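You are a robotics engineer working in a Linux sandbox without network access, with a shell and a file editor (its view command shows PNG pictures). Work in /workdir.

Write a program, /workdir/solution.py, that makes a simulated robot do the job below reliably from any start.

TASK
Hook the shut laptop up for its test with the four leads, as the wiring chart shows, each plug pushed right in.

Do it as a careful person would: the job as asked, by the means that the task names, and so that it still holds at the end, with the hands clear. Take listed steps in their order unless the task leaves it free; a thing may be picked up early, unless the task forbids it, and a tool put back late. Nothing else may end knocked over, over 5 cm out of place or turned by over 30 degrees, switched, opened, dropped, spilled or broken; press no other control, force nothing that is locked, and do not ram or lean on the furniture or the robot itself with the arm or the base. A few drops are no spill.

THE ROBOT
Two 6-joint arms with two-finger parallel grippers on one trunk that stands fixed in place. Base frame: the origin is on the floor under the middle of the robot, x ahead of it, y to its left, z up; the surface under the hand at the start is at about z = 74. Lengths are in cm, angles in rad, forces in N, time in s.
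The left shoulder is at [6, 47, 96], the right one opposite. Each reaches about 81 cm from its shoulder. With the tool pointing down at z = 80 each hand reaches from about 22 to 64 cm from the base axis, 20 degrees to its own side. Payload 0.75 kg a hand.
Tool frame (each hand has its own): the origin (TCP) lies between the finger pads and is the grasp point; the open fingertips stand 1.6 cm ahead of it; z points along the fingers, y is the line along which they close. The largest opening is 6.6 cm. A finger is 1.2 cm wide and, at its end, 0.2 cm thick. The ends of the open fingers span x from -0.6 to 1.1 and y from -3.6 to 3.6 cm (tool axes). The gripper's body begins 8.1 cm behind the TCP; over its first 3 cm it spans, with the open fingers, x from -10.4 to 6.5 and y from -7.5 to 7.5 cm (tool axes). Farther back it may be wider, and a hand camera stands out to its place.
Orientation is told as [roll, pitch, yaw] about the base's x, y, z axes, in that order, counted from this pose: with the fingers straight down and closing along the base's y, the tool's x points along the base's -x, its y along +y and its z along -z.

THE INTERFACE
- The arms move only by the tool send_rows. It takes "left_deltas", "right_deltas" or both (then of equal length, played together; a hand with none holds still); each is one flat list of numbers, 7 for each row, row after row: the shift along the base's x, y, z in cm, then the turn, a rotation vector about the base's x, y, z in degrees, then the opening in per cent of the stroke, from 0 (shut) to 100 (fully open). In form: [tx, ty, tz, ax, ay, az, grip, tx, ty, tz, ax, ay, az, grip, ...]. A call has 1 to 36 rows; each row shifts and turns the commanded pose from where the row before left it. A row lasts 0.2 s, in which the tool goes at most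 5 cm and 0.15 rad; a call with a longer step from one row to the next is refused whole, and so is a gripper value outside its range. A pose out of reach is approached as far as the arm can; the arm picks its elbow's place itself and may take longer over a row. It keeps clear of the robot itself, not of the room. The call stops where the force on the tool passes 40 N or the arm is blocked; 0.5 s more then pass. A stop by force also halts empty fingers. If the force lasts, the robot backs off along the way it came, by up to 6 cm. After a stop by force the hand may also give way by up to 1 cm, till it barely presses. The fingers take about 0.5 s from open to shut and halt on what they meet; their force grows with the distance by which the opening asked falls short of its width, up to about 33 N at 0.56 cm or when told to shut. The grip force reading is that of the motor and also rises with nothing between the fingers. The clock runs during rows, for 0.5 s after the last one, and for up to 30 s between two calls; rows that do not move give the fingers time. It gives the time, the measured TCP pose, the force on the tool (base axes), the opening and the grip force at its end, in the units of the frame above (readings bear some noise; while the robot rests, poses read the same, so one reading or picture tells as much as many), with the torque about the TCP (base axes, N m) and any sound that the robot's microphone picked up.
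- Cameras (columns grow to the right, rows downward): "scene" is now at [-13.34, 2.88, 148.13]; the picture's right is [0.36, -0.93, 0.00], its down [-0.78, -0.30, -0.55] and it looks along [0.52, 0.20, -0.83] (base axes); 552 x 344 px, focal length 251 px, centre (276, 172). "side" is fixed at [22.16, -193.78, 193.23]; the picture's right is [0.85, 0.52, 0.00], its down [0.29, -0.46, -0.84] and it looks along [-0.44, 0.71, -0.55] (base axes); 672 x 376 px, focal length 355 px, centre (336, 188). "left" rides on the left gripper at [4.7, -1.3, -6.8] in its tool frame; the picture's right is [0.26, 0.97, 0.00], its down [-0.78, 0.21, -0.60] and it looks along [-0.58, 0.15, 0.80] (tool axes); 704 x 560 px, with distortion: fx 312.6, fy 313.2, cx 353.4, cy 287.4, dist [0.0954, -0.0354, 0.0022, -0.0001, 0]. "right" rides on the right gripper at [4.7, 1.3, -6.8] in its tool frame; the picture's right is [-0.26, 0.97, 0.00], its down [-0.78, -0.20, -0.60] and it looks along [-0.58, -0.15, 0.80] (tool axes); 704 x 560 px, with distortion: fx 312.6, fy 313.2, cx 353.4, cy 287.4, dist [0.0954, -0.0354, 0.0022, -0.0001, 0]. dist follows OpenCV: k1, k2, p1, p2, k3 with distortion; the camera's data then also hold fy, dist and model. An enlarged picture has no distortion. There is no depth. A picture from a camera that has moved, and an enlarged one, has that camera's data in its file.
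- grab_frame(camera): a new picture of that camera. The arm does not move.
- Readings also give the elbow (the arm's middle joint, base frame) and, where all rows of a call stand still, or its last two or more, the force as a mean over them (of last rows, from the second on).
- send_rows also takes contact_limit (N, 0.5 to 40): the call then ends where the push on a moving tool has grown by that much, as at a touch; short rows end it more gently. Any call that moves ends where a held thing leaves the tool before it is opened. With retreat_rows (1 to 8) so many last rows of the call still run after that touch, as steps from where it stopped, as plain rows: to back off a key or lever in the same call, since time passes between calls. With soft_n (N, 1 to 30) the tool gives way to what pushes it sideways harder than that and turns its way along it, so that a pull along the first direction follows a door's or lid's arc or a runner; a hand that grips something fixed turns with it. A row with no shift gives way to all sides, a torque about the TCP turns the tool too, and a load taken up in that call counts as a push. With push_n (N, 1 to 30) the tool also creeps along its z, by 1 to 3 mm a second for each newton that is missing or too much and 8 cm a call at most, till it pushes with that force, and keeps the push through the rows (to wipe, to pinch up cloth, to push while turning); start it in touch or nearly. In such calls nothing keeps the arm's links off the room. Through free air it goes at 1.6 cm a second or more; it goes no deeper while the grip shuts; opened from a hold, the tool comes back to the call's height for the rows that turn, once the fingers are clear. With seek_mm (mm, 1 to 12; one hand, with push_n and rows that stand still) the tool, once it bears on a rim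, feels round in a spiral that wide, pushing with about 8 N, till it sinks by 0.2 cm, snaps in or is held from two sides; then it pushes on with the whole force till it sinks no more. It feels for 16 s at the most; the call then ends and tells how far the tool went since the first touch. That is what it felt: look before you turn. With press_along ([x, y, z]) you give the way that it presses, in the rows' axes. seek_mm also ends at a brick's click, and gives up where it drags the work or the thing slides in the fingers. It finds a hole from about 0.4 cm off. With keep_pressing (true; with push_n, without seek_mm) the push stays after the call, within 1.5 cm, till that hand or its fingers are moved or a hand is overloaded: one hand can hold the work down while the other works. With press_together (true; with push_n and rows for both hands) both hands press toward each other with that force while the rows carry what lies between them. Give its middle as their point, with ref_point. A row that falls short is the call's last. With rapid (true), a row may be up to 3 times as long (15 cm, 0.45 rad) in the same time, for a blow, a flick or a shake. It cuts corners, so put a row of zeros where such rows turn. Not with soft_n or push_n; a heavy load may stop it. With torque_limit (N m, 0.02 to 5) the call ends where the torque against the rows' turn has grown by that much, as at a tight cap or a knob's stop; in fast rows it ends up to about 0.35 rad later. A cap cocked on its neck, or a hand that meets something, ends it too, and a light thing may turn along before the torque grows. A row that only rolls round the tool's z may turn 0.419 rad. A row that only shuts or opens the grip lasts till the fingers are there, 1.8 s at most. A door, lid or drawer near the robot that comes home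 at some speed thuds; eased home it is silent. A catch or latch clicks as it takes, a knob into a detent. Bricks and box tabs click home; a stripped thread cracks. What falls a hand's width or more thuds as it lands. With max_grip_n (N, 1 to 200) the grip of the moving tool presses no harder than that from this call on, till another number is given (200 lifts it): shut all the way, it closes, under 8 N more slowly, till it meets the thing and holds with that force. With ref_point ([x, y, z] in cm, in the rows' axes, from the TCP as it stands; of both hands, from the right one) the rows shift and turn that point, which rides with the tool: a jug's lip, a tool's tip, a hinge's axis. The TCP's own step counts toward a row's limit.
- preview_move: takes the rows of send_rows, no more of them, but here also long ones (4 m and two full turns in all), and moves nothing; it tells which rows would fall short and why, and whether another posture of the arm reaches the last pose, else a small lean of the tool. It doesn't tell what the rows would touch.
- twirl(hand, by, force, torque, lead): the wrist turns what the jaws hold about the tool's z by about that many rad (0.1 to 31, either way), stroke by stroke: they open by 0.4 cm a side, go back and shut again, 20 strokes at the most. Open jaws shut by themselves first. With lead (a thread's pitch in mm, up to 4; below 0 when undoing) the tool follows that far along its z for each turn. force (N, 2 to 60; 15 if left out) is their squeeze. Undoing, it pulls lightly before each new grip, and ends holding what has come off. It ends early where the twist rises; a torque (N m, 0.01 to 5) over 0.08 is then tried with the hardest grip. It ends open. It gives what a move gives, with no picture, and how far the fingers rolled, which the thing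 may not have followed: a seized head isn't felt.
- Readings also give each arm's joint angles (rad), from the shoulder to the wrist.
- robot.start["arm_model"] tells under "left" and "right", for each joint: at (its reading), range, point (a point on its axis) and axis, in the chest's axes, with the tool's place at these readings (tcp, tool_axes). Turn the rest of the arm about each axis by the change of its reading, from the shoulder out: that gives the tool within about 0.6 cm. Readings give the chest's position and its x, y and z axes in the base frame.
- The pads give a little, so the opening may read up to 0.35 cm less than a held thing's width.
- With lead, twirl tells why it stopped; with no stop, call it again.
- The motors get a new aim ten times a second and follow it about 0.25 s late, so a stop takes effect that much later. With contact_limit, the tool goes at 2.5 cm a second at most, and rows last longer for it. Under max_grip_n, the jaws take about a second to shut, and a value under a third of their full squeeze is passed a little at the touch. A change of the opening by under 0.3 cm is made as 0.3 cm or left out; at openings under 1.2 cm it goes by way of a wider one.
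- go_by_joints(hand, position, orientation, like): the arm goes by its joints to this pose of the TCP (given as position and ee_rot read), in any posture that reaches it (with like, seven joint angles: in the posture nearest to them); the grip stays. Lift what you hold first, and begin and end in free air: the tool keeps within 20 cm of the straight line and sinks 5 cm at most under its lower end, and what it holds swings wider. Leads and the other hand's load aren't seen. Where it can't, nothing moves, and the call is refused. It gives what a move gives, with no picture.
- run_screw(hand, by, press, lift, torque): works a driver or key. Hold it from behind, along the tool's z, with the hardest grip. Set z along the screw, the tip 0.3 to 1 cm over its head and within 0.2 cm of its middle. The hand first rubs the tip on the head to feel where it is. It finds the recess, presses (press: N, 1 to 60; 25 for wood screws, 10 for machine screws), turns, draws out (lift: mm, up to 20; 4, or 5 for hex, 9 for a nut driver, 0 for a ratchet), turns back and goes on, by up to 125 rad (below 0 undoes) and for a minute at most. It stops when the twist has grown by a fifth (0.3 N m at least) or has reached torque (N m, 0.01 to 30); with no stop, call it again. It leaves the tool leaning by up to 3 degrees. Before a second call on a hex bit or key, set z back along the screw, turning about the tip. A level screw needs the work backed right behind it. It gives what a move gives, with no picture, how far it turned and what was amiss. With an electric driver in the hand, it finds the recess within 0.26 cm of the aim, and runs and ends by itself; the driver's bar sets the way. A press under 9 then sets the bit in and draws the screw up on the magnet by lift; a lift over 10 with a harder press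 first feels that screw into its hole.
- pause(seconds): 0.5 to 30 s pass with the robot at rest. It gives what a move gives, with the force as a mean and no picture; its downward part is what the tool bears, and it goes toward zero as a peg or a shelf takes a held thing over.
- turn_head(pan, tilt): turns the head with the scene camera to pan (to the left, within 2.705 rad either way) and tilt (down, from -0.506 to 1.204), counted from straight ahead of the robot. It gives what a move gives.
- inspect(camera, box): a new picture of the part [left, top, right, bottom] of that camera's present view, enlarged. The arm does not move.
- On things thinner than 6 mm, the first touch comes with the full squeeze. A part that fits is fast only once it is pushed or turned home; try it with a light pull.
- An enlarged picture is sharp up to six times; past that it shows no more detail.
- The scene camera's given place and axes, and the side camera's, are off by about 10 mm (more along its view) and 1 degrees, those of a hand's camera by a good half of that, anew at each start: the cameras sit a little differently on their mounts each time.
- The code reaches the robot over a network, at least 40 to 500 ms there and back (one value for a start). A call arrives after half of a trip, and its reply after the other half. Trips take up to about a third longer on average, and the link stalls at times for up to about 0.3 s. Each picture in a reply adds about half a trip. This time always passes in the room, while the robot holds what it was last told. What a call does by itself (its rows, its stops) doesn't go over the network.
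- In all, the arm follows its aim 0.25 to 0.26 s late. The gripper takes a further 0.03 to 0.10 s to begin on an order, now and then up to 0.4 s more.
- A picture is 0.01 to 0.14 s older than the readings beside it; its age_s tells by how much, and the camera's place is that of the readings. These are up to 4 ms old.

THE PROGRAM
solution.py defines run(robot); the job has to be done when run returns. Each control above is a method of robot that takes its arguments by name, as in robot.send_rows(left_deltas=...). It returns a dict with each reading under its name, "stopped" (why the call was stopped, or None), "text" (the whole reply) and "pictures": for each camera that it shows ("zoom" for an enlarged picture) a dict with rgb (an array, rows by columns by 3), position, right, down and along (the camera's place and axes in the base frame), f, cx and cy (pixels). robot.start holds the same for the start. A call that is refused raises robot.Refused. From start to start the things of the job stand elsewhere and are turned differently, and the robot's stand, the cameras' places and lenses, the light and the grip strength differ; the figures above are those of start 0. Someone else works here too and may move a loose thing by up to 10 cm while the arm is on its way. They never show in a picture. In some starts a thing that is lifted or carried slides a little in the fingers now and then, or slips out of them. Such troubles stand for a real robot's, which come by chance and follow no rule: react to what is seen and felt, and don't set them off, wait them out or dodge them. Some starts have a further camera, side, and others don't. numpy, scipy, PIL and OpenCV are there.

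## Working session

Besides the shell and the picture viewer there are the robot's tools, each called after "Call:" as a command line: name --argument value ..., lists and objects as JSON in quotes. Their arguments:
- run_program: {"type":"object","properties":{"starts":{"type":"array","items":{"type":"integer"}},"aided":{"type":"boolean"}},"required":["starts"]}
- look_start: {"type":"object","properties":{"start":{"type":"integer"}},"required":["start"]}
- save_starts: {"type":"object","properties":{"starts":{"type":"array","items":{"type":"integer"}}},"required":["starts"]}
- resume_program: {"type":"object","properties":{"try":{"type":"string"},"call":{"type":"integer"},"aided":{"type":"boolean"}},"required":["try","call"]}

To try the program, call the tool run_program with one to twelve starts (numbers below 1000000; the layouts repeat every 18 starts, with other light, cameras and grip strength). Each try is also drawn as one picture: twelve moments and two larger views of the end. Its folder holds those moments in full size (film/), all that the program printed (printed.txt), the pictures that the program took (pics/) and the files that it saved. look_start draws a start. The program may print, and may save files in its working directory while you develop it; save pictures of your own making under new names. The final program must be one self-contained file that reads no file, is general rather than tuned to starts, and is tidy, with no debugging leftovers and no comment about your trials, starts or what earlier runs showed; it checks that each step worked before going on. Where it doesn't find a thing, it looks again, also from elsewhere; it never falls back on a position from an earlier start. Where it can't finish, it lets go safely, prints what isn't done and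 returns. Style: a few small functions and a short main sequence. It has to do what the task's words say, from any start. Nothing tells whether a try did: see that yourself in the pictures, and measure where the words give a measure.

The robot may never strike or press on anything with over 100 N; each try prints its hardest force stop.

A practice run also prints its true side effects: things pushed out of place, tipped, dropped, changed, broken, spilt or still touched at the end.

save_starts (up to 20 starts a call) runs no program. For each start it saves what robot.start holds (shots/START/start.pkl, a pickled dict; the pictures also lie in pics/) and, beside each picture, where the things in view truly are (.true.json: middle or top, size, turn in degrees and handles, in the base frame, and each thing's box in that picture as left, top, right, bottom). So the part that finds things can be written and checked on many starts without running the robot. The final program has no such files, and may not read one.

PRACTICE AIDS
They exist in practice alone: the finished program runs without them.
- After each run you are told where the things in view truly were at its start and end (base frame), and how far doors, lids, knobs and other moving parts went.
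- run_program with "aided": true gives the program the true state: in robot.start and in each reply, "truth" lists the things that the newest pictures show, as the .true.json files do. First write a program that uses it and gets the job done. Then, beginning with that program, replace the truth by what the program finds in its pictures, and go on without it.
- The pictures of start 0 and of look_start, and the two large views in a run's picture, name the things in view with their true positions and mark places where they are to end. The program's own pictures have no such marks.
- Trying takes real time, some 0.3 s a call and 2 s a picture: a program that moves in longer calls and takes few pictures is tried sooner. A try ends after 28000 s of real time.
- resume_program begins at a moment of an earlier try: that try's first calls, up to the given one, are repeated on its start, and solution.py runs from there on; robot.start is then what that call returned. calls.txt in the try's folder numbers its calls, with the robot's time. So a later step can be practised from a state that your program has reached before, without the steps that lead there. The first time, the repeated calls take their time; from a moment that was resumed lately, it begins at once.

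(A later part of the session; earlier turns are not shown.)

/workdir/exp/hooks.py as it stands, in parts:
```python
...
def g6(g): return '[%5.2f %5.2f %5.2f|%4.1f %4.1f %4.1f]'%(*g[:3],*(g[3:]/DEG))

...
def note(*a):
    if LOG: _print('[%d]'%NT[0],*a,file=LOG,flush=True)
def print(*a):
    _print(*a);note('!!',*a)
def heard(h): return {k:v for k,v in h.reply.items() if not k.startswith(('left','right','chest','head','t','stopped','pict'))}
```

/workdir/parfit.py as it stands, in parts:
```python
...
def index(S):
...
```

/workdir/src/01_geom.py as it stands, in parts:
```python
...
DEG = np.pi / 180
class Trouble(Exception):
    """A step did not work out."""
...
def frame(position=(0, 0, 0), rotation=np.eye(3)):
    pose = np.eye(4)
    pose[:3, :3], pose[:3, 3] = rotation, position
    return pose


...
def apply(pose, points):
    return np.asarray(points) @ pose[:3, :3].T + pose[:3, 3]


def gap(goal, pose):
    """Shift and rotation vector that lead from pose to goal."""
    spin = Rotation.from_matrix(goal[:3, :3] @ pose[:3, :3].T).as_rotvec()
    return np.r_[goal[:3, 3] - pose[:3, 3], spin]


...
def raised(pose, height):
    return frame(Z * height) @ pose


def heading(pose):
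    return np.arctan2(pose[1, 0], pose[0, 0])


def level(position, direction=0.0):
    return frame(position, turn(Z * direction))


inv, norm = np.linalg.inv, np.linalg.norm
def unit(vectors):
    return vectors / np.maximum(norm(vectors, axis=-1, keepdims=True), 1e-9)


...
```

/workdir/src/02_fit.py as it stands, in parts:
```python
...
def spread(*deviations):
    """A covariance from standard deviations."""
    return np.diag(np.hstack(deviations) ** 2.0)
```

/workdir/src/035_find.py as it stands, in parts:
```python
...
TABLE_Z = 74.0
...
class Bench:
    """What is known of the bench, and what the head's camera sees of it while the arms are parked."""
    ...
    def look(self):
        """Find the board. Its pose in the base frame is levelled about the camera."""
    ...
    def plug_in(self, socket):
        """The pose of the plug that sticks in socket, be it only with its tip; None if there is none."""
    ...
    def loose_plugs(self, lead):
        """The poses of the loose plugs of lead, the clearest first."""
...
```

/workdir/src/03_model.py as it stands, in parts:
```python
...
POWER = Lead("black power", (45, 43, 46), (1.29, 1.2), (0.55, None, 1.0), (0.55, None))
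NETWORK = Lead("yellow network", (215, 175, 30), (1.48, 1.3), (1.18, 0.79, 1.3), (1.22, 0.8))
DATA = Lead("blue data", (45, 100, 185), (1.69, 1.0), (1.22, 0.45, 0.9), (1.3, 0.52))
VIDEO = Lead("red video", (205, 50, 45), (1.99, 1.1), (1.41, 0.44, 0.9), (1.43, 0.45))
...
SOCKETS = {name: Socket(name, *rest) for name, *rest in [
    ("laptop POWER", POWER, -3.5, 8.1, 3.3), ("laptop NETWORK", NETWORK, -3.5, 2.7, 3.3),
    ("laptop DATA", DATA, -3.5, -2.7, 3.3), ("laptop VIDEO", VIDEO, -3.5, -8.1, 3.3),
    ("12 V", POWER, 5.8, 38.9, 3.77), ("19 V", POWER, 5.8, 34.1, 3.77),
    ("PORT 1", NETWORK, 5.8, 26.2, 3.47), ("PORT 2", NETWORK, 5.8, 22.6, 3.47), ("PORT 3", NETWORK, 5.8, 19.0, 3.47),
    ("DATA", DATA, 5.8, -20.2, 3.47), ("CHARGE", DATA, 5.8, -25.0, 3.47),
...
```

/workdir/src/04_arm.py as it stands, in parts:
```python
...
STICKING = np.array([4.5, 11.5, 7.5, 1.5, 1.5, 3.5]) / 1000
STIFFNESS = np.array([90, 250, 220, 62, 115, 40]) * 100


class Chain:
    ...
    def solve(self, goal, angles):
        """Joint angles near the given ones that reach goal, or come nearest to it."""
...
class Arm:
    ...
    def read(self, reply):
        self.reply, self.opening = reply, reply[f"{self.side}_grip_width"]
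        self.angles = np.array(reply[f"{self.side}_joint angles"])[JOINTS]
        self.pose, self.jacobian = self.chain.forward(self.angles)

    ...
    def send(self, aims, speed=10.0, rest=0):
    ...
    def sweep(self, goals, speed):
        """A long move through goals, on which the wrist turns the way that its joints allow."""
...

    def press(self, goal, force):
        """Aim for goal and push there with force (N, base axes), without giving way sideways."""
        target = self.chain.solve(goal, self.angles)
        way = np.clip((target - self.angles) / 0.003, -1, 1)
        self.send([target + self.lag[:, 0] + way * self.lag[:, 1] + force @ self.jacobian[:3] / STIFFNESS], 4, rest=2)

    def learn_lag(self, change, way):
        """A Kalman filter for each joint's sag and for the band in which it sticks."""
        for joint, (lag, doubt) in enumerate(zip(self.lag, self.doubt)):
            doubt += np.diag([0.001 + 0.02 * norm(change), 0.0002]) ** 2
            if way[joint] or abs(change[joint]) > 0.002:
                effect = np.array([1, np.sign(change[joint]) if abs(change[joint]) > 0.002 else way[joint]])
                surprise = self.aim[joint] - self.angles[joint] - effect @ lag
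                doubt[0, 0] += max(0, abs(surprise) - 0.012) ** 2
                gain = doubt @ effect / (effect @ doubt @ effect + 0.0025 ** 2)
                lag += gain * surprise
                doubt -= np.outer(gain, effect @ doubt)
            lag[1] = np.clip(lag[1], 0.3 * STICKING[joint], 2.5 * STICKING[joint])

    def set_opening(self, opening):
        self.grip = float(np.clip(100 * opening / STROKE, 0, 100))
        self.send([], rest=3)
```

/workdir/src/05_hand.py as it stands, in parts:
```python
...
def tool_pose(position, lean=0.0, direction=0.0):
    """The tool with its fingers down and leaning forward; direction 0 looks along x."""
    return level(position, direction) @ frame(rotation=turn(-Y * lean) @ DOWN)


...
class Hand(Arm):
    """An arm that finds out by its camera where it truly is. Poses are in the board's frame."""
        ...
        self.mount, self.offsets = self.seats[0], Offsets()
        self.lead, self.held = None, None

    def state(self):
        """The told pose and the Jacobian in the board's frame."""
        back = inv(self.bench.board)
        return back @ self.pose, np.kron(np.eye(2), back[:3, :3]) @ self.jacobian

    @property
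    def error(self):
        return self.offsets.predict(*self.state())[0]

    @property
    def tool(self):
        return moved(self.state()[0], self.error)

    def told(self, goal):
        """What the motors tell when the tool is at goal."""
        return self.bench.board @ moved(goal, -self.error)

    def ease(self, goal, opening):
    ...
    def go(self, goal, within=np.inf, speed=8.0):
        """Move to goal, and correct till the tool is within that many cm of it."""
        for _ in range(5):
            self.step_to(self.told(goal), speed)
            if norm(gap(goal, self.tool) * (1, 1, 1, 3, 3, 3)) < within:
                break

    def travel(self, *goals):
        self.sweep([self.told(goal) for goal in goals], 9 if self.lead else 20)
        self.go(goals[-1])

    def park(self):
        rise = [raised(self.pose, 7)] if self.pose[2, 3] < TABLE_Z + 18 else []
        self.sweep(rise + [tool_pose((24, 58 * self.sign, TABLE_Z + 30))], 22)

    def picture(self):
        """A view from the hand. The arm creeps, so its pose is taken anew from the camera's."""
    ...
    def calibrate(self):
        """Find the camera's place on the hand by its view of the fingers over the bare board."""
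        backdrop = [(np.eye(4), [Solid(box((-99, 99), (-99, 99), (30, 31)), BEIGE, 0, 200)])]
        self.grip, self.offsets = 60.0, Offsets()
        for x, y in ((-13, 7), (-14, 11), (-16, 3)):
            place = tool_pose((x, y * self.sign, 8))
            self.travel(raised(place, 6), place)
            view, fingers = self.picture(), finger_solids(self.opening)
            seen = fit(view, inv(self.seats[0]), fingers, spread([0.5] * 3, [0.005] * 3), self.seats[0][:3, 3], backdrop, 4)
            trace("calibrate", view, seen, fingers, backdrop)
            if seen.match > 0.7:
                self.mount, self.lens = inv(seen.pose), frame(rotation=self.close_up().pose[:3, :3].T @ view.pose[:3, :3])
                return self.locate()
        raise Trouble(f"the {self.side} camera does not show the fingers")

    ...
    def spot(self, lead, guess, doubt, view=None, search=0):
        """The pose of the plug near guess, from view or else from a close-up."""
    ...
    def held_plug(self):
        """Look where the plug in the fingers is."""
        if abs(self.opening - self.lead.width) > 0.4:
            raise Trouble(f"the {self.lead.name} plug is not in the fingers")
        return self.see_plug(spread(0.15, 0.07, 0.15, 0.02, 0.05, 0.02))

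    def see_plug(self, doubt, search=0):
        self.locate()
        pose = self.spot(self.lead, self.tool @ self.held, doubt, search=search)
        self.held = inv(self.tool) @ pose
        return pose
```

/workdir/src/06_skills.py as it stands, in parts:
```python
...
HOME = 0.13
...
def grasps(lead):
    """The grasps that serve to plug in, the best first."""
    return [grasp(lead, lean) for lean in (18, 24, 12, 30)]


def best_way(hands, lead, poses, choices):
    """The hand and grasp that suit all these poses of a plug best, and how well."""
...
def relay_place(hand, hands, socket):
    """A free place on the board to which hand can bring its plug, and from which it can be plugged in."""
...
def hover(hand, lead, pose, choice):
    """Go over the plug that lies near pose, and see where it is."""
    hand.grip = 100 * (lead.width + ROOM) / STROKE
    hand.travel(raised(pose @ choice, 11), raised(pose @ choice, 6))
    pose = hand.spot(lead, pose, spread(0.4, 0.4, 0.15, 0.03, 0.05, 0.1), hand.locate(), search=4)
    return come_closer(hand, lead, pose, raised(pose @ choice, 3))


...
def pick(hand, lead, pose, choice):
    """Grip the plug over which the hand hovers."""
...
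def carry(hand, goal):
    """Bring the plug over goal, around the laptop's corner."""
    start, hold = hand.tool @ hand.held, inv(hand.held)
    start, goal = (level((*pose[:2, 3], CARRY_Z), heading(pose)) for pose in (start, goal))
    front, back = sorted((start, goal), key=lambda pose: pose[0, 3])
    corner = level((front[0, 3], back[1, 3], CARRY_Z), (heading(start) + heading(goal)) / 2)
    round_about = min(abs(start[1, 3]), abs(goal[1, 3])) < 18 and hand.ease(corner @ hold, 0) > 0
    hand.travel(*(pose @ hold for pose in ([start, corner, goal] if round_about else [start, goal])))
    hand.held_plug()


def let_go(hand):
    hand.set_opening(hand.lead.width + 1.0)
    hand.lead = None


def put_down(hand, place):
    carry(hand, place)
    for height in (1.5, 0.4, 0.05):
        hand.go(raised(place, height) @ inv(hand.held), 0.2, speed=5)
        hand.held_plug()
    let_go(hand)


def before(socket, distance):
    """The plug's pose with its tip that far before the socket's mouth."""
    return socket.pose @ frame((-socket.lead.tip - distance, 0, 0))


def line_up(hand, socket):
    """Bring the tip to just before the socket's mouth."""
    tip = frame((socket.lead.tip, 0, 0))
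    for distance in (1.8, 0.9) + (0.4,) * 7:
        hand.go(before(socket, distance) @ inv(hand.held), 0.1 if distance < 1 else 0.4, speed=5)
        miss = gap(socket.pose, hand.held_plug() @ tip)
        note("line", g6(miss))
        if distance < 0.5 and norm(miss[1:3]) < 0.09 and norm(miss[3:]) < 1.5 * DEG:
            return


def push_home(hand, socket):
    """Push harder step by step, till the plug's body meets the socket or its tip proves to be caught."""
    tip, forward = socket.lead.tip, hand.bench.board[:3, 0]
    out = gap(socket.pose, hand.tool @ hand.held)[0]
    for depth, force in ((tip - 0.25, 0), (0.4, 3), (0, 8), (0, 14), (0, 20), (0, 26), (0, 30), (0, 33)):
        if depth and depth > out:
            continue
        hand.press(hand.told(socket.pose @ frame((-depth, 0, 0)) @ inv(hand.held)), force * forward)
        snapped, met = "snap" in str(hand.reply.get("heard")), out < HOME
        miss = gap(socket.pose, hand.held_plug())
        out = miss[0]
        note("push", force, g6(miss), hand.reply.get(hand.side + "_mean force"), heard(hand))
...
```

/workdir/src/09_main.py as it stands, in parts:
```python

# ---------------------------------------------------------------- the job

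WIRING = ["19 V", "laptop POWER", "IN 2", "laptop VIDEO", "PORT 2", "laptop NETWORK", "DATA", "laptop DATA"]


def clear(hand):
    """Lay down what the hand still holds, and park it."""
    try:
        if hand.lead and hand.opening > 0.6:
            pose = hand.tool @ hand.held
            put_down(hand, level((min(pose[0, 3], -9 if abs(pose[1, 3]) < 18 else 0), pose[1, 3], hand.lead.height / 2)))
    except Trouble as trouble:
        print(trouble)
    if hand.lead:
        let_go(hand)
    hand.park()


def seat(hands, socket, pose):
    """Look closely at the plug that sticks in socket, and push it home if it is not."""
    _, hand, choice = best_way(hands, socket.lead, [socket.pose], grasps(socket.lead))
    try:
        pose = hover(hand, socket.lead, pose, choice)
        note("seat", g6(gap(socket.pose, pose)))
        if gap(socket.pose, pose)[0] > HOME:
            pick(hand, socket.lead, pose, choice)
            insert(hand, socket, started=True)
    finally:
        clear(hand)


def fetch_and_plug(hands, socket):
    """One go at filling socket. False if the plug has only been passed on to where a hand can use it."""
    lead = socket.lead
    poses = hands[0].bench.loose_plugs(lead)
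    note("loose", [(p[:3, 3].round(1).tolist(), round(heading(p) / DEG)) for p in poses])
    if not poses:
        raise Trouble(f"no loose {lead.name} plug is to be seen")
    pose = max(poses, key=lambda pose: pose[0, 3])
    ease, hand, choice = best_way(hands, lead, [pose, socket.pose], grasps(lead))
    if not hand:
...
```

```bash
cd /workdir && sed -n 8,75p runs/016_start11/steps.txt | sed 's/\. / /g; s/\.\]/]/g; s/  */ /g'
```

```text
[23] left miss [-0.04 0.08 -0.06| 0.1 -0.0 0.1] want [ 0 36 -2 14 -28 -21] err [-0 0 -3 3 2 -3] sag [ 10 -1 2 -30 -41 36] band [ 5 12 9 1 1 3]
[27] left miss [-0.12 0.54 -0.23| 1.6 1.6 0.9] want [ -3 12 -32 25 69 -39] err [ 3 -10 16 5 -47 -5] sag [ 10 -1 3 -32 -42 37] band [ 5 12 8 1 1 2]
[29] left miss [ 0.23 0.01 0.03|-0.2 -0.0 0.3] want [-13 90 -39 -20 -4 17] err [ 3 -4 8 -6 -3 3] sag [ 8 8 -12 -36 4 42] band [ 5 12 8 1 1 2]
[31] left miss [-0.03 -0.00 0.15|-0.1 -0.1 -0.3] want [-17 26 -49 39 23 -46] err [ 1 5 -4 -4 2 9] sag [ 6 11 -18 -32 6 40] band [ 5 12 8 1 1 2]
[31] left miss [-0.06 0.02 -0.15| 0.1 -0.1 -0.0] want [-1 -5 4 -1 -2 -4] err [-1 -2 -4 8 5 -8] sag [ 5 7 -15 -30 5 35] band [ 5 12 8 1 1 3]
[31] left miss [ 0.13 0.02 0.03|-0.2 0.1 0.3] want [ 1 2 4 -9 -5 9] err [ 3 -2 5 -7 -3 3] sag [ 6 8 -13 -34 1 38] band [ 5 11 9 1 1 3]
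[31] left miss [-0.08 -0.15 0.08|-0.1 0.1 0.1] want [-3 2 -5 9 3 -5] err [-3 2 0 -4 -3 -2] sag [ 4 9 -16 -31 2 37] band [ 5 11 9 0 1 2]
[31] left miss [ 0.04 -0.13 0.03|-0.1 -0.2 -0.3] want [ 3 -2 -0 3 3 3] err [-1 0 0 -1 4 4] sag [ 6 8 -16 -30 3 38] band [ 5 11 9 1 1 2]
[33] left miss [-0.02 0.02 -0.07| 0.1 0.0 -0.0] want [ -5 11 -22 12 7 -20] err [-0 -1 -1 4 0 -3] sag [ 6 8 -16 -29 2 36] band [ 5 11 9 1 1 2]
[57] left miss [-0.12 -0.26 0.08|-1.0 -1.5 -0.2] want [ 27 7 37 29 -114 -34] err [-10 10 -20 -1 41 3] sag [ 6 9 -16 -31 2 37] band [ 5 11 9 1 1 2]
[59] left miss [ 0.24 -0.00 0.01| 0.1 -0.1 0.4] want [ 9 64 28 25 -121 -54] err [ 2 -3 6 10 -2 -14] sag [ 16 -1 3 -30 -39 35] band [ 5 11 9 1 1 2]
[59] left miss [ 0.01 0.19 -0.05| 0.0 0.0 0.4] want [-2 2 -7 -9 5 11] err [ 2 2 -6 0 4 -4] sag [ 14 1 -2 -38 -38 46] band [ 5 11 9 1 1 2]
[59] left miss [-0.08 -0.11 0.09|-0.0 -0.2 -0.3] want [-2 -2 6 0 -4 4] err [-4 2 1 4 -1 -2] sag [ 13 0 2 -38 -40 48] band [ 5 11 8 1 1 2]
[59] left miss [-0.04 0.10 -0.11|-0.2 0.1 0.2] want [ 4 -2 -1 -4 1 2] err [ 2 -0 -6 -12 6 10] sag [ 14 -0 1 -40 -39 49] band [ 5 12 8 0 0 2]
[61] left miss [-0.02 -0.03 0.03| 0.1 0.0 -0.1] want [ 2 40 10 22 -54 -22] err [-1 -0 3 6 -4 -6] sag [ 13 -0 4 -35 -42 45] band [ 4 11 7 0 0 2]
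[63] left miss [ 0.17 -0.08 0.04|-0.1 -0.1 0.2] want [ -1 36 -5 29 -22 -39] err [ 1 -1 5 4 0 -6] sag [ 14 -0 2 -39 -39 48] band [ 5 12 7 0 0 1]
[63] left miss [ 0.05 -0.06 0.00|-0.1 -0.0 -0.2] want [-2 1 -4 -4 0 5] err [ 1 -1 2 -3 -0 7] sag [ 14 1 -0 -41 -39 52] band [ 5 12 8 0 0 1]
[67] left miss [ 0.01 0.36 0.15| 1.8 2.1 0.3] want [-19 19 -48 64 61 -62] err [ 10 -10 36 -42 -61 48] sag [ 13 1 -2 -39 -39 49] band [ 5 12 8 0 0 1]
[69] left miss [ 0.18 0.15 0.11|-0.3 0.0 0.0] want [-22 73 -40 34 1 -37] err [ 6 6 -7 -2 8 4] sag [ 4 11 -37 3 21 1] band [ 5 12 8 0 0 1]
[71] left miss [-0.04 -0.02 -0.03| 0.1 0.0 -0.1] want [-23 9 -21 14 1 -31] err [-1 -1 1 -0 -1 2] sag [ 0 7 -32 5 16 -2] band [ 5 12 8 0 0 1]
[73] left miss [-0.01 -0.07 0.10|-0.0 -0.3 0.1] want [ -6 10 -18 -2 6 -9] err [-3 1 1 7 -1 -7] sag [ 1 7 -32 5 16 -3] band [ 5 12 8 0 0 1]
[73] left miss [-0.09 -0.07 0.10|-0.2 -0.1 0.2] want [ 3 -1 -1 -7 1 8] err [-3 3 -2 2 1 -8] sag [ 2 7 -33 1 17 1] band [ 5 12 8 0 0 1]
[73] left miss [ 0.04 -0.09 -0.00|-0.4 -0.1 0.2] want [ 3 -2 2 -2 -0 8] err [ 0 0 -2 0 7 -6] sag [ 3 -1 -32 0 16 4] band [ 5 12 8 1 0 2]
[73] left miss [-0.06 0.15 -0.05| 0.3 0.2 0.2] want [-0 -0 1 0 -7 6] err [ 0 0 -1 -2 -6 -1] sag [ 3 -2 -31 0 13 7] band [ 5 12 8 1 0 2]
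[73] left miss [-0.03 0.11 -0.02| 0.2 0.1 0.1] want [-0 -1 2 2 6 1] err [ 0 1 -2 0 -4 -1] sag [ 3 -2 -31 1 16 7] band [ 5 12 8 1 0 2]
[75] left miss [ 0.01 0.05 -0.01| 0.1 0.1 -0.1] want [-1 -0 0 4 6 -3] err [ 1 0 -0 -2 -1 3] sag [ 3 -2 -30 1 17 7] band [ 5 12 8 1 1 2]
[85] left miss [ 0.00 0.11 -0.26| 0.2 0.2 -0.3] want [ 22 -22 43 -9 -13 32] err [ 2 -3 -3 -2 4 7] sag [ 2 -2 -30 2 17 6] band [ 5 12 8 1 1 3]
[87] left miss [-0.03 0.22 -0.09| 0.1 -0.0 0.2] want [ 8 -12 44 -18 -24 18] err [ 1 4 -11 4 5 -6] sag [ 1 0 -28 3 15 2] band [ 5 11 8 1 1 2]
[89] left miss [-0.16 -0.09 -0.40| 0.3 0.2 -0.3] want [-16 11 -17 3 3 -17] err [ -3 -10 5 -1 -1 3] sag [ 1 -2 -23 1 12 6] band [ 5 12 8 1 1 3]
[89] left miss [ 0.04 0.12 -0.14| 0.3 0.2 0.1] want [ 3 10 -5 -0 2 -2] err [ 2 -4 3 -2 -6 2] sag [ 2 3 -25 1 13 4] band [ 5 13 9 1 1 3]
[89] left miss [ 0.07 0.00 -0.12|-0.1 0.1 0.2] want [-2 4 -3 2 5 -2] err [ 2 -4 3 -2 1 -1] sag [ 2 4 -26 2 16 3] band [ 4 13 9 1 1 3]
[89] left miss [ 0.01 0.09 -0.02| 0.2 -0.2 -0.1] want [-2 4 -3 2 -1 0] err [-0 1 -4 5 2 -0] sag [ 1 6 -27 3 16 4] band [ 5 13 9 1 1 3]
[89] left miss [ 0.04 0.02 -0.02|-0.0 -0.2 -0.2] want [ 0 -1 4 -5 -2 1] err [-0 1 -4 5 6 -1] sag [ 1 5 -25 2 16 4] band [ 5 13 9 1 1 3]
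[91] left miss [-0.19 -0.01 0.17|-0.0 -0.2 0.2] want [-7 6 -9 -5 -3 -9] err [ -5 6 -6 5 -2 -11] sag [ 1 5 -24 -0 13 4] band [ 5 13 9 1 0 3]
[91] left miss [-0.07 0.02 0.17|-0.2 0.1 0.1] want [ 5 -6 6 -6 2 11] err [ 0 6 -5 -4 1 -0] sag [ 3 2 -21 -2 13 9] band [ 4 13 9 1 0 2]
[91] left miss [ 0.04 0.12 0.07|-0.0 0.1 0.1] want [-0 -6 4 5 -1 -1] err [ 2 4 -4 -2 1 1] sag [ 3 -0 -20 -1 13 9] band [ 4 13 10 1 0 2]
[91] left miss [-0.01 -0.13 0.23|-0.0 -0.3 -0.3] want [-2 -4 4 2 -1 -0] err [-3 3 2 5 -1 0] sag [ 1 -1 -18 0 13 9] band [ 4 14 10 1 0 2]
[91] left miss [-0.12 -0.01 -0.20| 0.2 0.2 -0.0] want [ 3 -3 -1 -5 1 -0] err [-2 -4 1 -2 -2 0] sag [ 2 -2 -19 -2 14 9] band [ 4 14 10 1 0 2]
[93] left miss [-0.05 -0.04 -0.10| 0.2 0.0 -0.1] want [ 1 4 -3 4 3 -2] err [-1 -3 3 0 -2 0] sag [ 3 -1 -19 -1 14 9] band [ 4 14 10 1 1 2]
[93] left miss [-0.02 -0.03 0.05|-0.3 0.1 -0.1] want [ 1 3 -3 -1 2 -0] err [ 1 3 -3 -3 5 2] sag [ 3 0 -20 -1 15 8] band [ 4 14 10 1 1 2]
[117] right miss [-0.21 -0.15 -0.23|-0.7 -1.1 -0.6] want [ 18 -8 36 -46 -12 84] err [-11 10 -23 18 35 -23] sag [ 5 6 -21 3 4 0] band [ 5 12 7 1 1 4]
[119] right miss [-0.21 -0.21 -0.83|-0.5 1.2 0.0] want [ 12 63 40 58 -118 -84] err [ 4 -23 3 -4 -5 6] sag [ 16 -27 2 -15 -34 23] band [ 5 12 7 2 1 4]
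[119] right miss [ 0.02 -0.03 -0.01| 0.1 -0.0 -0.2] want [-4 23 -3 -1 3 0] err [ 1 1 -2 -4 3 2] sag [ 12 -5 -0 -12 -30 18] band [ 5 12 7 2 1 4]
[121] right miss [-0.02 -0.02 -0.01|-0.2 -0.2 0.0] want [ 2 41 9 39 -52 -40] err [-2 1 -2 8 4 -8] sag [ 12 -6 1 -9 -32 15] band [ 5 12 7 1 1 3]
[123] right miss [ 0.02 0.20 -0.07| 0.2 0.2 -0.1] want [ 2 36 5 36 -43 -43] err [-2 -5 6 -8 -2 3] sag [ 13 -7 2 -14 -34 20] band [ 5 12 7 1 1 3]
[123] right miss [ 0.08 0.04 -0.04|-0.0 -0.3 0.1] want [ 2 6 -5 7 0 0] err [-1 -2 1 0 5 2] sag [ 14 -3 -1 -9 -32 19] band [ 5 12 7 1 1 3]
[127] right miss [-0.36 -0.61 -0.24|-1.0 1.8 -0.3] want [-17 28 -9 -13 -3 5] err [ 8 -7 9 31 -34 -22] sag [ 15 -3 -2 -10 -35 16] band [ 5 12 7 1 1 2]
[129] right miss [ 0.27 0.09 0.07|-0.0 -0.1 -0.0] want [ -7 91 -13 -58 -40 51] err [-3 -4 10 4 -5 -6] sag [ 7 4 -10 -43 -1 43] band [ 5 12 7 1 1 2]
[131] right miss [ 0.03 -0.01 0.05| 0.2 -0.1 0.0] want [ 3 22 -46 -22 23 29] err [ 2 2 -1 -8 2 9] sag [ 9 6 -17 -45 3 47] band [ 5 12 7 1 1 3]
[133] right miss [ 0.16 -0.03 0.17| 0.2 -0.2 -0.2] want [ -2 9 -18 5 6 -7] err [ 2 2 4 -7 -3 4] sag [ 8 5 -17 -40 1 41] band [ 5 12 7 1 1 2]
[133] right miss [-0.13 0.02 -0.08|-0.1 -0.1 0.2] want [-2 -2 -4 7 3 -5] err [-2 2 -8 5 8 -2] sag [ 7 5 -19 -36 3 39] band [ 5 12 7 1 1 3]
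[133] right miss [-0.25 0.02 -0.17|-0.1 0.3 0.1] want [ 1 -2 8 -2 -8 -1] err [-1 -0 -7 2 1 -1] sag [ 8 4 -16 -38 -1 40] band [ 5 12 7 1 1 3]
[133] right miss [ 0.09 0.08 0.07| 0.0 0.0 0.2] want [ 1 0 7 -2 -1 1] err [-1 -0 4 -3 -5 4] sag [ 8 4 -13 -39 -2 42] band [ 5 12 8 1 1 3]
[133] right miss [ 0.04 0.01 0.00| 0.1 -0.1 -0.1] want [ 1 0 -4 1 4 -2] err [ 1 -0 0 -3 2 2] sag [ 9 4 -14 -38 0 40] band [ 5 12 8 1 1 2]
[143] right miss [-0.10 -0.04 -0.06| 0.2 0.2 -0.1] want [ 2 -28 53 -3 -25 6] err [ 3 -0 -2 -9 -1 8] sag [ 9 4 -15 -36 -0 40] band [ 5 12 8 1 1 2]
[145] right miss [ 0.04 0.05 -0.03|-0.1 0.2 0.1] want [ -7 -23 28 21 -3 -18] err [-2 -3 5 5 -6 -4] sag [ 7 4 -14 -32 0 35] band [ 5 12 8 1 1 2]
[147] right miss [ 0.13 0.01 0.16| 0.1 -0.2 -0.2] want [ -0 21 -39 2 17 -6] err [ 0 2 4 -0 -3 -3] sag [ 8 6 -16 -34 3 37] band [ 5 12 8 0 0 2]
[147] right miss [ 0.01 0.00 -0.06| 0.1 0.0 -0.1] want [-0 -2 -4 2 3 0] err [ 0 -2 1 -2 1 -0] sag [ 8 5 -18 -34 5 39] band [ 5 12 8 0 1 1]
[149] right miss [ 0.04 -0.00 0.06| 0.2 -0.1 -0.1] want [ -1 17 -30 4 23 -2] err [ 1 1 0 -6 1 4] sag [ 8 5 -18 -33 4 39] band [ 5 12 8 1 1 1]
[151] right miss [-0.01 0.02 -0.02|-0.0 -0.1 -0.1] want [ -2 -4 6 8 -11 -7] err [-1 0 -1 4 2 -7] sag [ 8 5 -18 -30 4 35] band [ 5 11 8 1 1 1]
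[171] right miss [ 0.26 0.34 0.03| 0.8 -1.8 -0.1] want [-8 9 10 7 15 20] err [ -8 5 -10 -16 39 17] sag [ 8 5 -18 -32 3 38] band [ 5 11 8 1 1 1]
[173] right miss [ 0.04 -0.14 -0.05| 0.1 0.4 -0.3] want [ 4 79 18 78 -122 -112] err [ 7 -2 -0 -8 -4 7] sag [ 16 0 -8 -16 -35 22] band [ 5 11 8 0 1 1]
[173] right miss [-0.01 -0.06 -0.12|-0.2 0.1 -0.2] want [-7 4 -1 6 2 -3] err [-0 -3 1 5 0 -7] sag [ 10 2 -8 -9 -32 16] band [ 5 11 8 1 1 1]
[175] right miss [-0.06 0.09 0.11|-0.1 0.1 0.0] want [ 2 48 6 41 -48 -47] err [ -4 3 2 11 -4 -14] sag [ 10 3 -8 -12 -32 20] band [ 5 11 8 1 1 1]
[177] right miss [ 0.05 -0.10 -0.09| 0.2 0.1 -0.0] want [ 4 40 1 48 -35 -49] err [ 5 -3 -1 -11 -0 15] sag [ 19 2 -10 -19 -29 31] band [ 4 11 8 1 0 1]
[177] right miss [ 0.10 -0.05 -0.08| 0.1 0.0 -0.5] want [ -5 3 1 11 -1 -14] err [ 3 -2 -1 -8 4 2] sag [ 16 3 -10 -12 -29 20] band [ 4 11 8 1 0 1]
[181] right miss [-0.15 -0.89 -0.23|-2.1 1.5 -0.5] want [-7 12 -6 -9 57 3] err [ 9 -4 4 -12 -43 18] sag [ 15 5 -10 -9 -32 19] band [ 4 11 8 1 0 1]
[183] right miss [-0.03 0.19 0.20| 0.1 -0.1 0.2] want [-23 78 -3 4 -34 -14] err [-3 3 3 -2 -3 3] sag [ -1 8 -14 2 11 1] band [ 4 11 8 1 0 1]
```

```bash
cd /workdir && mv src/035_find.py src/04_find.py && mv src/06_skills.py src/07_skills.py && mv src/05_hand.py src/06_hand.py && mv src/04_arm.py src/05_arm.py && python3 - <<'E'
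import re
def sub(f,a,b):
    s=open(f).read();assert s.count(a)==1,(f,a,s.count(a));open(f,'w').write(s.replace(a,b))
f='src/05_arm.py'
s=open(f).read();i=s.index('    def press(');j=s.index('    def learn_lag')
s=s[:i]+'''    def press(self, goal, force, point):
        """Aim for goal and push there with force (N, base axes) at a point in the tool's frame.

        What is too much for the waist is taken off it by a share of force along the arm."""
        target = self.chain.solve(goal, self.angles)
        way = np.clip((target - self.angles) / 0.003, -1, 1)
        give = (self.jacobian[:3] + np.cross(self.jacobian[3:].T, self.pose[:3, :3] @ point).T) / STIFFNESS
        waist = force @ give[:, 0]
        force = force - Y * (waist - np.clip(waist, -WAIST_GIVE, WAIST_GIVE)) / give[1, 0]
        self.send([target + self.lag[:, 0] + way * self.lag[:, 1] + force @ give], 4, rest=2)

'''+s[j:]
s=s.replace("STIFFNESS = np.array([90, 250, 220, 62, 115, 40]) * 100\n","STIFFNESS = np.array([90, 250, 220, 62, 115, 40]) * 100\nWAIST_GIVE = 0.108\n")
open(f,'w').write(s)
sub('src/06_hand.py','''        for x, y in ((-13, 7), (-14, 11), (-16, 3)):
            place = tool_pose((x, y * self.sign, 8))
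            self.travel(raised(place, 6), place)
''','''        for x, y in ((-13, 7), (-14, 11), (-16, 3), (-16, 14), (-17, 18), (-19, 22), (-21, 26)):
            place = tool_pose((x, y * self.sign, 8))
            if min(self.ease(place, 0), self.ease(raised(place, 6), 0)) < 0.05:
                continue
            self.travel(raised(place, 6), place)
''')
f='src/07_skills.py'
s=open(f).read();i=s.index('def let_go(')
s=s[:i].replace('''    hand.travel(*(pose @ hold for pose in ([start, corner, goal] if round_about else [start, goal])))
    hand.held_plug()
''','''    hand.travel(*(pose @ hold for pose in ([start, corner, goal] if round_about else [start, goal])))
''')+'''def let_go(hand):
    hand.set_opening(hand.lead.width + 1.0)
    hand.lead = None


def put_down(hand, place):
    carry(hand, place)
    for height in (1.5, 0.1):
        hand.go(raised(place, height) @ inv(hand.held), 0.2, speed=5)
    let_go(hand)


# ---------------------------------------------------------------- plugging in

def before(socket, distance):
    """The plug's pose with its tip that far before the socket's mouth."""
    return socket.pose @ frame((-socket.lead.tip - distance, 0, 0))


def tip_gap(socket, plug):
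    """The step from a plug's tip to the socket's mouth; its x is below 0 once the tip is in."""
    return gap(socket.pose, plug @ frame(X * socket.lead.tip))


def is_in(socket, plug):
    miss = tip_gap(socket, plug)
    return miss[0] < -0.2 and norm(miss[1:3]) < 0.6


def is_home(socket, plug):
    return is_in(socket, plug) and gap(socket.pose, plug)[0] < HOME


def line_up(hand, socket):
    """Bring the tip to just before the socket's mouth."""
    for distance in (1.8, 0.9) + (0.4,) * 7:
        hand.go(before(socket, distance) @ inv(hand.held), 0.1 if distance < 1 else 0.4, speed=5)
        miss = tip_gap(socket, hand.held_plug())
        note("line", g6(miss))
        if distance < 0.5 and norm(miss[1:3]) < 0.09 and norm(miss[3:]) < 1.5 * DEG:
            return


def push(hand, socket, force):
    """Aim a little deeper, press with force (N, board's axes) and see where the plug gets."""
    tip = socket.lead.tip
    depth = np.clip(0.3 - tip_gap(socket, hand.plug)[0], 0.25, tip)
    goal = hand.told(before(socket, -depth) @ inv(hand.held))
    hand.press(goal, hand.bench.board[:3, :3] @ force, apply(hand.held, X * tip))
    miss = tip_gap(socket, hand.held_plug())
    note("push", force, "%.2f" % (miss[0] + tip), g6(miss), hand.reply.get(hand.side + "_mean force"), heard(hand))
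    return miss


def slide_in(hand, socket):
    """Press lightly, and slide the tip off the rim till it is in the mouth."""
    force = np.zeros(3)
    for _ in range(7):
        miss = push(hand, socket, force)
        aside = norm(miss[1:3]) > 0.07
        if miss[0] < (-0.28 if aside else -0.15):
            return True
        force += (4 if not force[0] else 1.5 * (not aside), *unit(miss[1:3]) * 1.5 * aside)
    return False


def push_home(hand, socket):
    """Push harder step by step, till the plug's body meets the socket and stays there."""
    for force in (8, 14, 20, 25, 29, 32):
        met = is_home(socket, hand.plug)
        miss = push(hand, socket, force * X)
        snapped = "snap" in str(hand.reply.get("heard"))
        if is_home(socket, hand.plug) and (snapped or force >= (20 if met else 25)) or miss[0] > -0.15:
            break
    hand.press(hand.pose, 3 * hand.bench.board[:3, 0], np.zeros(3))


def release(hand, socket):
    """Let go of the plug in socket, and see that it stays home."""
    pose = hand.plug
    hand.set_opening(socket.lead.width + 1.0)
    hand.held = inv(hand.tool) @ pose
    try:
        pose = hand.see_plug(spread(0.2, 0.15, 0.15, 0.02, 0.03, 0.02))
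    finally:
        hand.lead = None
    note("released", g6(gap(socket.pose, pose)))
    if not is_home(socket, pose):
        raise Trouble(f"the plug is not home in {socket.name}")


def insert(hand, socket):
    """Plug the held plug into socket. A plug that has gone in is never pulled back."""
    for _ in range(4):
        try:
            if not is_in(socket, hand.plug):
                line_up(hand, socket)
            if is_in(socket, hand.plug) or slide_in(hand, socket):
                push_home(hand, socket)
        except Trouble as trouble:
            print(trouble)
        if is_home(socket, hand.held_plug()):
            return release(hand, socket)
    raise Trouble(f"the plug does not go into {socket.name}")
'''
open(f,'w').write(s)
sub('src/07_skills.py',"start, hold = hand.tool @ hand.held, inv(hand.held)","start, hold = hand.plug, inv(hand.held)")
sub('src/06_hand.py','''    def told(self, goal):''','''    @property
    def plug(self):
        return self.tool @ self.held

    def told(self, goal):''')
sub('src/06_hand.py',"self.spot(self.lead, self.tool @ self.held, doubt","self.spot(self.lead, self.plug, doubt")
open('src/09_main.py','w').write('''

# ---------------------------------------------------------------- the job

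WIRING = ["19 V", "laptop POWER", "IN 2", "laptop VIDEO", "PORT 2", "laptop NETWORK", "DATA", "laptop DATA"]


def attempt(step, *arguments):
    """Run a step; if it does not work out, tell why and return None."""
    try:
        return step(*arguments)
    except Trouble as trouble:
        print(trouble)


def lay_aside(hand, socket):
    """Lay the held plug on the board before socket."""
    if norm(tip_gap(socket, hand.plug)[:3]) < 1.5:
        hand.go(frame(-1.5 * X) @ hand.tool, 0.4, speed=3)
    x, y = hand.plug[:2, 3]
    put_down(hand, level((min(x, -9 if abs(y) < 18 else 0), y, hand.lead.height / 2), heading(hand.plug)))


def clear(hand, socket):
    """Empty the hand and park it."""
    if hand.lead and hand.opening > 0.6 and not is_in(socket, hand.plug):
        attempt(lay_aside, hand, socket)
    if hand.lead:
        attempt(let_go, hand)
    any(attempt(hand.park) for _ in range(3))


def seat(hands, socket, pose):
    """Look closely at the plug that sticks in socket, and push it home if it is not."""
    _, hand, choice = best_way(hands, socket.lead, [socket.pose], grasps(socket.lead))
    if not hand:
        raise Trouble(f"no hand reaches {socket.name}")
    try:
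        pose = hover(hand, socket.lead, pose, choice)
        note("seat", g6(gap(socket.pose, pose)))
        if not is_home(socket, pose):
            pick(hand, socket.lead, pose, choice)
            insert(hand, socket)
        return True
    finally:
        clear(hand, socket)


def fetch_and_plug(hands, socket):
    """One go at filling socket. False if the plug has only been passed on to where a hand can use it."""
    lead = socket.lead
    poses = hands[0].bench.loose_plugs(lead)
    note("loose", [(p[:3, 3].round(1).tolist(), round(heading(p) / DEG)) for p in poses])
    if not poses:
        raise Trouble(f"no loose {lead.name} plug is to be seen")
    pose = max(poses, key=lambda pose: pose[0, 3])
    ease, hand, choice = best_way(hands, lead, [pose, socket.pose], grasps(lead))
    if not hand:
        ease, hand, choice = best_way(hands, lead, [pose], grasps(lead))
    if not hand:
        raise Trouble(f"no hand reaches the {lead.name} plug")
    note("way", hand.side, "%.2f" % ease, np.arccos(-choice[2, 2]) / DEG)
    try:
        pick(hand, lead, hover(hand, lead, pose, choice), choice)
        if hand.ease(socket.pose @ inv(hand.held), lead.width) < -0.03:
            place = relay_place(hand, hands, socket)
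            note("relay", place[:3, 3], heading(place) / DEG)
            put_down(hand, place)
            return False
        carry(hand, before(socket, 2.3))
        hand.held_plug()
        insert(hand, socket)
        return True
    finally:
        clear(hand, socket)


def connect(bench, hands, socket):
    """One go at socket. True once its plug has been seen home."""
    note("==", socket.name)
    bench.look()
    pose = bench.plug_in(socket)
    return fetch_and_plug(hands, socket) if pose is None else seat(hands, socket, pose)


def set_up(bench, hands):
    for hand in hands:
        hand.park()
    bench.look()
    for hand in hands:
        hand.calibrate()
        hand.park()
    return True


def run(robot):
    bench = Bench(robot)
    hands = [Hand(robot, side, bench) for side in ("left", "right")]
    sockets = [SOCKETS[name] for name in WIRING]
    if any(attempt(set_up, bench, hands) for _ in range(3)):
        for socket in sockets:
            if any(attempt(connect, bench, hands, socket) for _ in range(4)):
                bench.plugged.append(socket)
        bench.look()
        for socket in sockets:
            bench.plug_in(socket)
    print("not done:", [socket.name for socket in sockets if socket not in bench.plugged])
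''')
sub('src/06_hand.py','''        self.sweep(rise + [tool_pose((24, 58 * self.sign, TABLE_Z + 30))], 22)
''','''        self.sweep(rise + [tool_pose((24, 58 * self.sign, TABLE_Z + 30))], 22)
        return True
''')
E
cat > summ.py <<'E'
import sys,re,glob
for d in sys.argv[1:]:
    L=open(d+'/log.txt').read().splitlines();print('#####',d,L[0][4:40]);cur=''
    for l in L[1:]:
        n,_,t=l.partition(' ');w=t.split()
        if not w: continue
        if w[0]=='==':
            if cur: print(cur)
            cur='%s %s:'%(n,t[3:]);nl=0
        elif w[0]=='way': cur+=' %s %s/%d'%(w[1][0].upper(),w[2],round(float(w[3])))
        elif w[0]=='line': nl+=1
        elif w[0]=='push':
            if nl: cur+=' L%d'%nl;nl=0
            m=re.match(r'push \[(.*?)\] (\S+) \[(.*?)\|',t);F=[float(x) for x in m[1].split()];v=[float(x) for x in m[3].split()]
            lat=(v[1]**2+v[2]**2)**.5
            cur+=' %g%s:%s%s%s'%(F[0],'~' if F[1] or F[2] else '',m[2].replace('0.','.'),'(%d,%d)'%(v[1]*100,v[2]*100) if lat>.09 else '','*' if 'snap' in t else '')
        elif w[0]=='released': cur+=' => '+t[10:15]
        elif w[0]=='held':
            v=[float(x) for x in re.findall(r'-?\d+\.\d+',t.split('[')[1])]
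            if max(map(abs,v[:3]))>.25 or max(map(abs,v[3:]))>3: cur+=' {%s}'%t
        elif w[0]=='socket':
            m=re.match(r'socket (.*) (\d\.\d\d) \[(.{5})',t)
            if float(m[2])>.35: cur+=' <%s %s %s>'%(m[1].replace('laptop ','l'),m[2],m[3].strip())
        elif w[0] in('!!','relay','seat','board','slid'): cur+=' {%s %s}'%(n,t[:90])
        elif w[0]=='locate' and float(w[1])<.6: cur+=' {%s loc %s}'%(n,w[1])
        elif w[0]=='plug' and float(w[2])<.6: cur+=' {%s pm %s}'%(n,w[2])
    print(cur)
E
python3 build.py exp/hooks.py && python3 -c "import solution"
```

```text
(no output)
```

Call:
run_program --starts '[0,11,3,10]' --aided true

```text
start 0: the program ran to its end; ended at 527 s after 515 calls; force stops 0; side effects: none; picture: runs/020_start0/film.png
truly, at the start (base frame, cm): black power lead middle [29.6, 41.2, 75.1]; black power plug middle [32.1, 26.4, 75.4], turned -180.0 degrees; black power plug middle [27.1, 26.4, 75.4], turned 180.0 degrees; yellow network lead middle [39.0, 42.9, 75.1]; yellow network plug middle [41.5, 29.8, 75.4], turned 180.0 degrees; yellow network plug middle [36.5, 29.8, 75.4], turned -180.0 degrees; blue data lead middle [39.0, -22.9, 75.0]; blue data plug middle [41.5, -10.0, 75.3], turned 0.0 degrees; blue data plug middle [36.5, -10.0, 75.3], turned 0.0 degrees; red video lead middle [29.6, -21.2, 75.0]; red video plug middle [32.1, -6.5, 75.3], turned 0.0 degrees; red video plug middle [27.1, -6.5, 75.3], turned 0.0 degrees; shut laptop middle [46.8, 10.0, 78.7], turned -90.0 degrees; beige work board middle [40.8, 10.0, 76.0], turned -90.0 degrees; network switch middle [51.6, 32.6, 77.7], turned -90.0 degrees; drive dock middle [51.6, -12.6, 80.7], turned -90.0 degrees
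truly, at the end (base frame, cm): black power lead middle [28.7, 34.9, 76.0]; black power plug middle [45.3, 44.1, 78.6], turned -89.0 degrees; black power plug middle [36.0, 18.1, 78.1], turned -91.0 degrees; yellow network lead middle [29.4, 25.5, 76.4]; yellow network plug middle [45.5, 32.6, 78.3], turned -89.0 degrees; yellow network plug middle [36.2, 12.7, 78.1], turned -92.0 degrees; blue data lead middle [29.3, -4.6, 76.3]; blue data plug middle [45.3, -10.2, 78.3], turned -90.0 degrees; blue data plug middle [36.0, 7.2, 78.2], turned -89.0 degrees; red video lead middle [31.4, -17.9, 76.3]; red video plug middle [45.3, -28.8, 78.3], turned -90.0 degrees; red video plug middle [36.0, 1.9, 78.1], turned -89.0 degrees; power unit middle [51.8, 46.5, 78.1], turned -90.0 degrees
not done: []

start 11: the program ran to its end; ended at 555 s after 533 calls; force stops 0; side effects: none; picture: runs/020_start11/film.png
truly, at the start (base frame, cm): black power lead middle [34.6, 26.2, 75.1]; black power plug middle [37.1, 11.4, 75.4], turned -180.0 degrees; black power plug middle [32.1, 11.4, 75.4], turned 180.0 degrees; yellow network lead middle [44.0, 27.9, 75.1]; yellow network plug middle [46.5, 14.8, 75.4], turned 180.0 degrees; yellow network plug middle [41.5, 14.8, 75.4], turned -180.0 degrees; blue data lead middle [44.0, -37.9, 75.0]; blue data plug middle [46.5, -25.0, 75.3], turned 0.0 degrees; blue data plug middle [41.5, -25.0, 75.3], turned 0.0 degrees; red video lead middle [34.6, -36.2, 75.0]; red video plug middle [37.1, -21.5, 75.3], turned 0.0 degrees; red video plug middle [32.1, -21.5, 75.3], turned 0.0 degrees; shut laptop middle [51.8, -5.0, 78.7], turned -90.0 degrees; beige work board middle [45.8, -5.0, 76.0], turned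 -90.0 degrees; network switch middle [56.6, 17.6, 77.7], turned -90.0 degrees; drive dock middle [56.6, -27.6, 80.7], turned -90.0 degrees
truly, at the end (base frame, cm): black power lead middle [33.6, 19.7, 76.0]; black power plug middle [41.0, 3.1, 78.1], turned -91.0 degrees; yellow network lead middle [34.4, 10.5, 76.3]; yellow network plug middle [50.5, 17.6, 78.3], turned -89.0 degrees; yellow network plug middle [41.2, -2.2, 78.1], turned -92.0 degrees; blue data lead middle [34.3, -19.7, 76.3]; blue data plug middle [50.3, -25.2, 78.3], turned -90.0 degrees; blue data plug middle [41.0, -7.8, 78.2], turned -87.0 degrees; red video lead middle [36.7, -33.2, 76.4]; red video plug middle [50.3, -43.9, 78.3], turned -90.0 degrees; red video plug middle [41.0, -13.1, 78.1], turned -90.0 degrees
not done: []

start 3: the program ran to its end; ended at 579 s after 544 calls; force stops 0; side effects: none; picture: runs/020_start3/film.png
truly, at the start (base frame, cm): black power lead middle [38.6, 44.0, 75.1]; black power plug middle [41.0, 29.3, 75.4], turned 180.0 degrees; black power plug middle [36.0, 29.3, 75.4], turned 180.0 degrees; yellow network lead middle [48.0, 45.7, 75.1]; yellow network plug middle [50.4, 32.5, 75.4], turned 180.0 degrees; yellow network plug middle [45.4, 32.6, 75.4], turned 180.0 degrees; blue data lead middle [47.5, -20.1, 75.0]; blue data plug middle [50.1, -7.2, 75.3], turned 0.0 degrees; blue data plug middle [45.1, -7.1, 75.3], turned 0.0 degrees; red video lead middle [38.1, -18.3, 75.0]; red video plug middle [40.7, -3.6, 75.3], turned 0.0 degrees; red video plug middle [35.7, -3.6, 75.3], turned 0.0 degrees; shut laptop middle [55.5, 12.7, 78.7], turned -90.0 degrees; beige work board middle [49.5, 12.8, 76.0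], turned -90.0 degrees; drive dock middle [60.2, -9.9, 80.7], turned -90.0 degrees; test monitor middle [60.1, -23.8, 82.1], turned -90.0 degrees
truly, at the end (base frame, cm): black power lead middle [37.5, 37.7, 76.0]; black power plug middle [44.8, 20.9, 78.1], turned -91.0 degrees; yellow network lead middle [38.2, 28.4, 76.3]; yellow network plug middle [54.4, 35.3, 78.3], turned -90.0 degrees; yellow network plug middle [44.9, 15.5, 78.1], turned -92.0 degrees; blue data lead middle [38.0, -1.8, 76.2]; blue data plug middle [44.7, 10.1, 78.2], turned -91.0 degrees; red video lead middle [38.9, -14.6, 76.2]; red video plug middle [53.7, -26.1, 78.3], turned -92.0 degrees; red video plug middle [44.7, 4.6, 78.1], turned -89.0 degrees
not done: []

start 10: the program ran to its end; ended at 1060 s after 708 calls; force stops 0; side effects: none; picture: runs/020_start10/film.png
truly, at the start (base frame, cm): black power lead middle [44.0, 26.0, 75.1]; black power plug middle [46.6, 11.3, 75.4], turned -180.0 degrees; black power plug middle [41.6, 11.2, 75.4], turned -180.0 degrees; yellow network lead middle [53.4, 27.8, 75.1]; yellow network plug middle [56.0, 14.6, 75.4], turned -180.0 degrees; yellow network plug middle [51.0, 14.6, 75.4], turned -180.0 degrees; blue data lead middle [53.8, -38.0, 75.0]; blue data plug middle [56.2, -25.1, 75.3], turned 0.0 degrees; blue data plug middle [51.2, -25.1, 75.3], turned 0.0 degrees; red video lead middle [44.4, -36.3, 75.0]; red video plug middle [46.8, -21.6, 75.3], turned 0.0 degrees; red video plug middle [41.8, -21.7, 75.3], turned 0.0 degrees; drive dock middle [66.3, -27.6, 80.7], turned -90.0 degrees; shut laptop middle [61.4, -5.1, 78.7], turned -90.0 degrees; beige work board middle [55.4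, -5.1, 76.0], turned -90.0 degrees; test monitor middle [66.4, -41.5, 82.1], turned -90.0 degrees
truly, at the end (base frame, cm): black power lead middle [43.1, 19.8, 75.9]; black power plug middle [59.8, 29.0, 78.6], turned -89.0 degrees; black power plug middle [50.4, 3.0, 78.1], turned -92.0 degrees; yellow network lead middle [44.0, 10.5, 76.3]; yellow network plug middle [60.0, 17.5, 78.3], turned -88.0 degrees; yellow network plug middle [50.9, -2.4, 78.1], turned -91.0 degrees; blue data lead middle [44.2, -20.0, 76.3]; blue data plug middle [60.1, -25.3, 78.3], turned -90.0 degrees; blue data plug middle [50.7, -7.9, 78.2], turned -90.0 degrees; red video lead middle [47.7, -33.9, 76.4]; red video plug middle [60.2, -43.9, 78.3], turned -91.0 degrees; red video plug middle [50.7, -13.3, 78.1], turned -89.0 degrees
the black power plug is not where it was expected
the black power plug is not where it was expected
the black power plug is not where it was expected
the black power plug is not where it was expected
the black power plug is not where it was expected
not done: ['laptop POWER']
```

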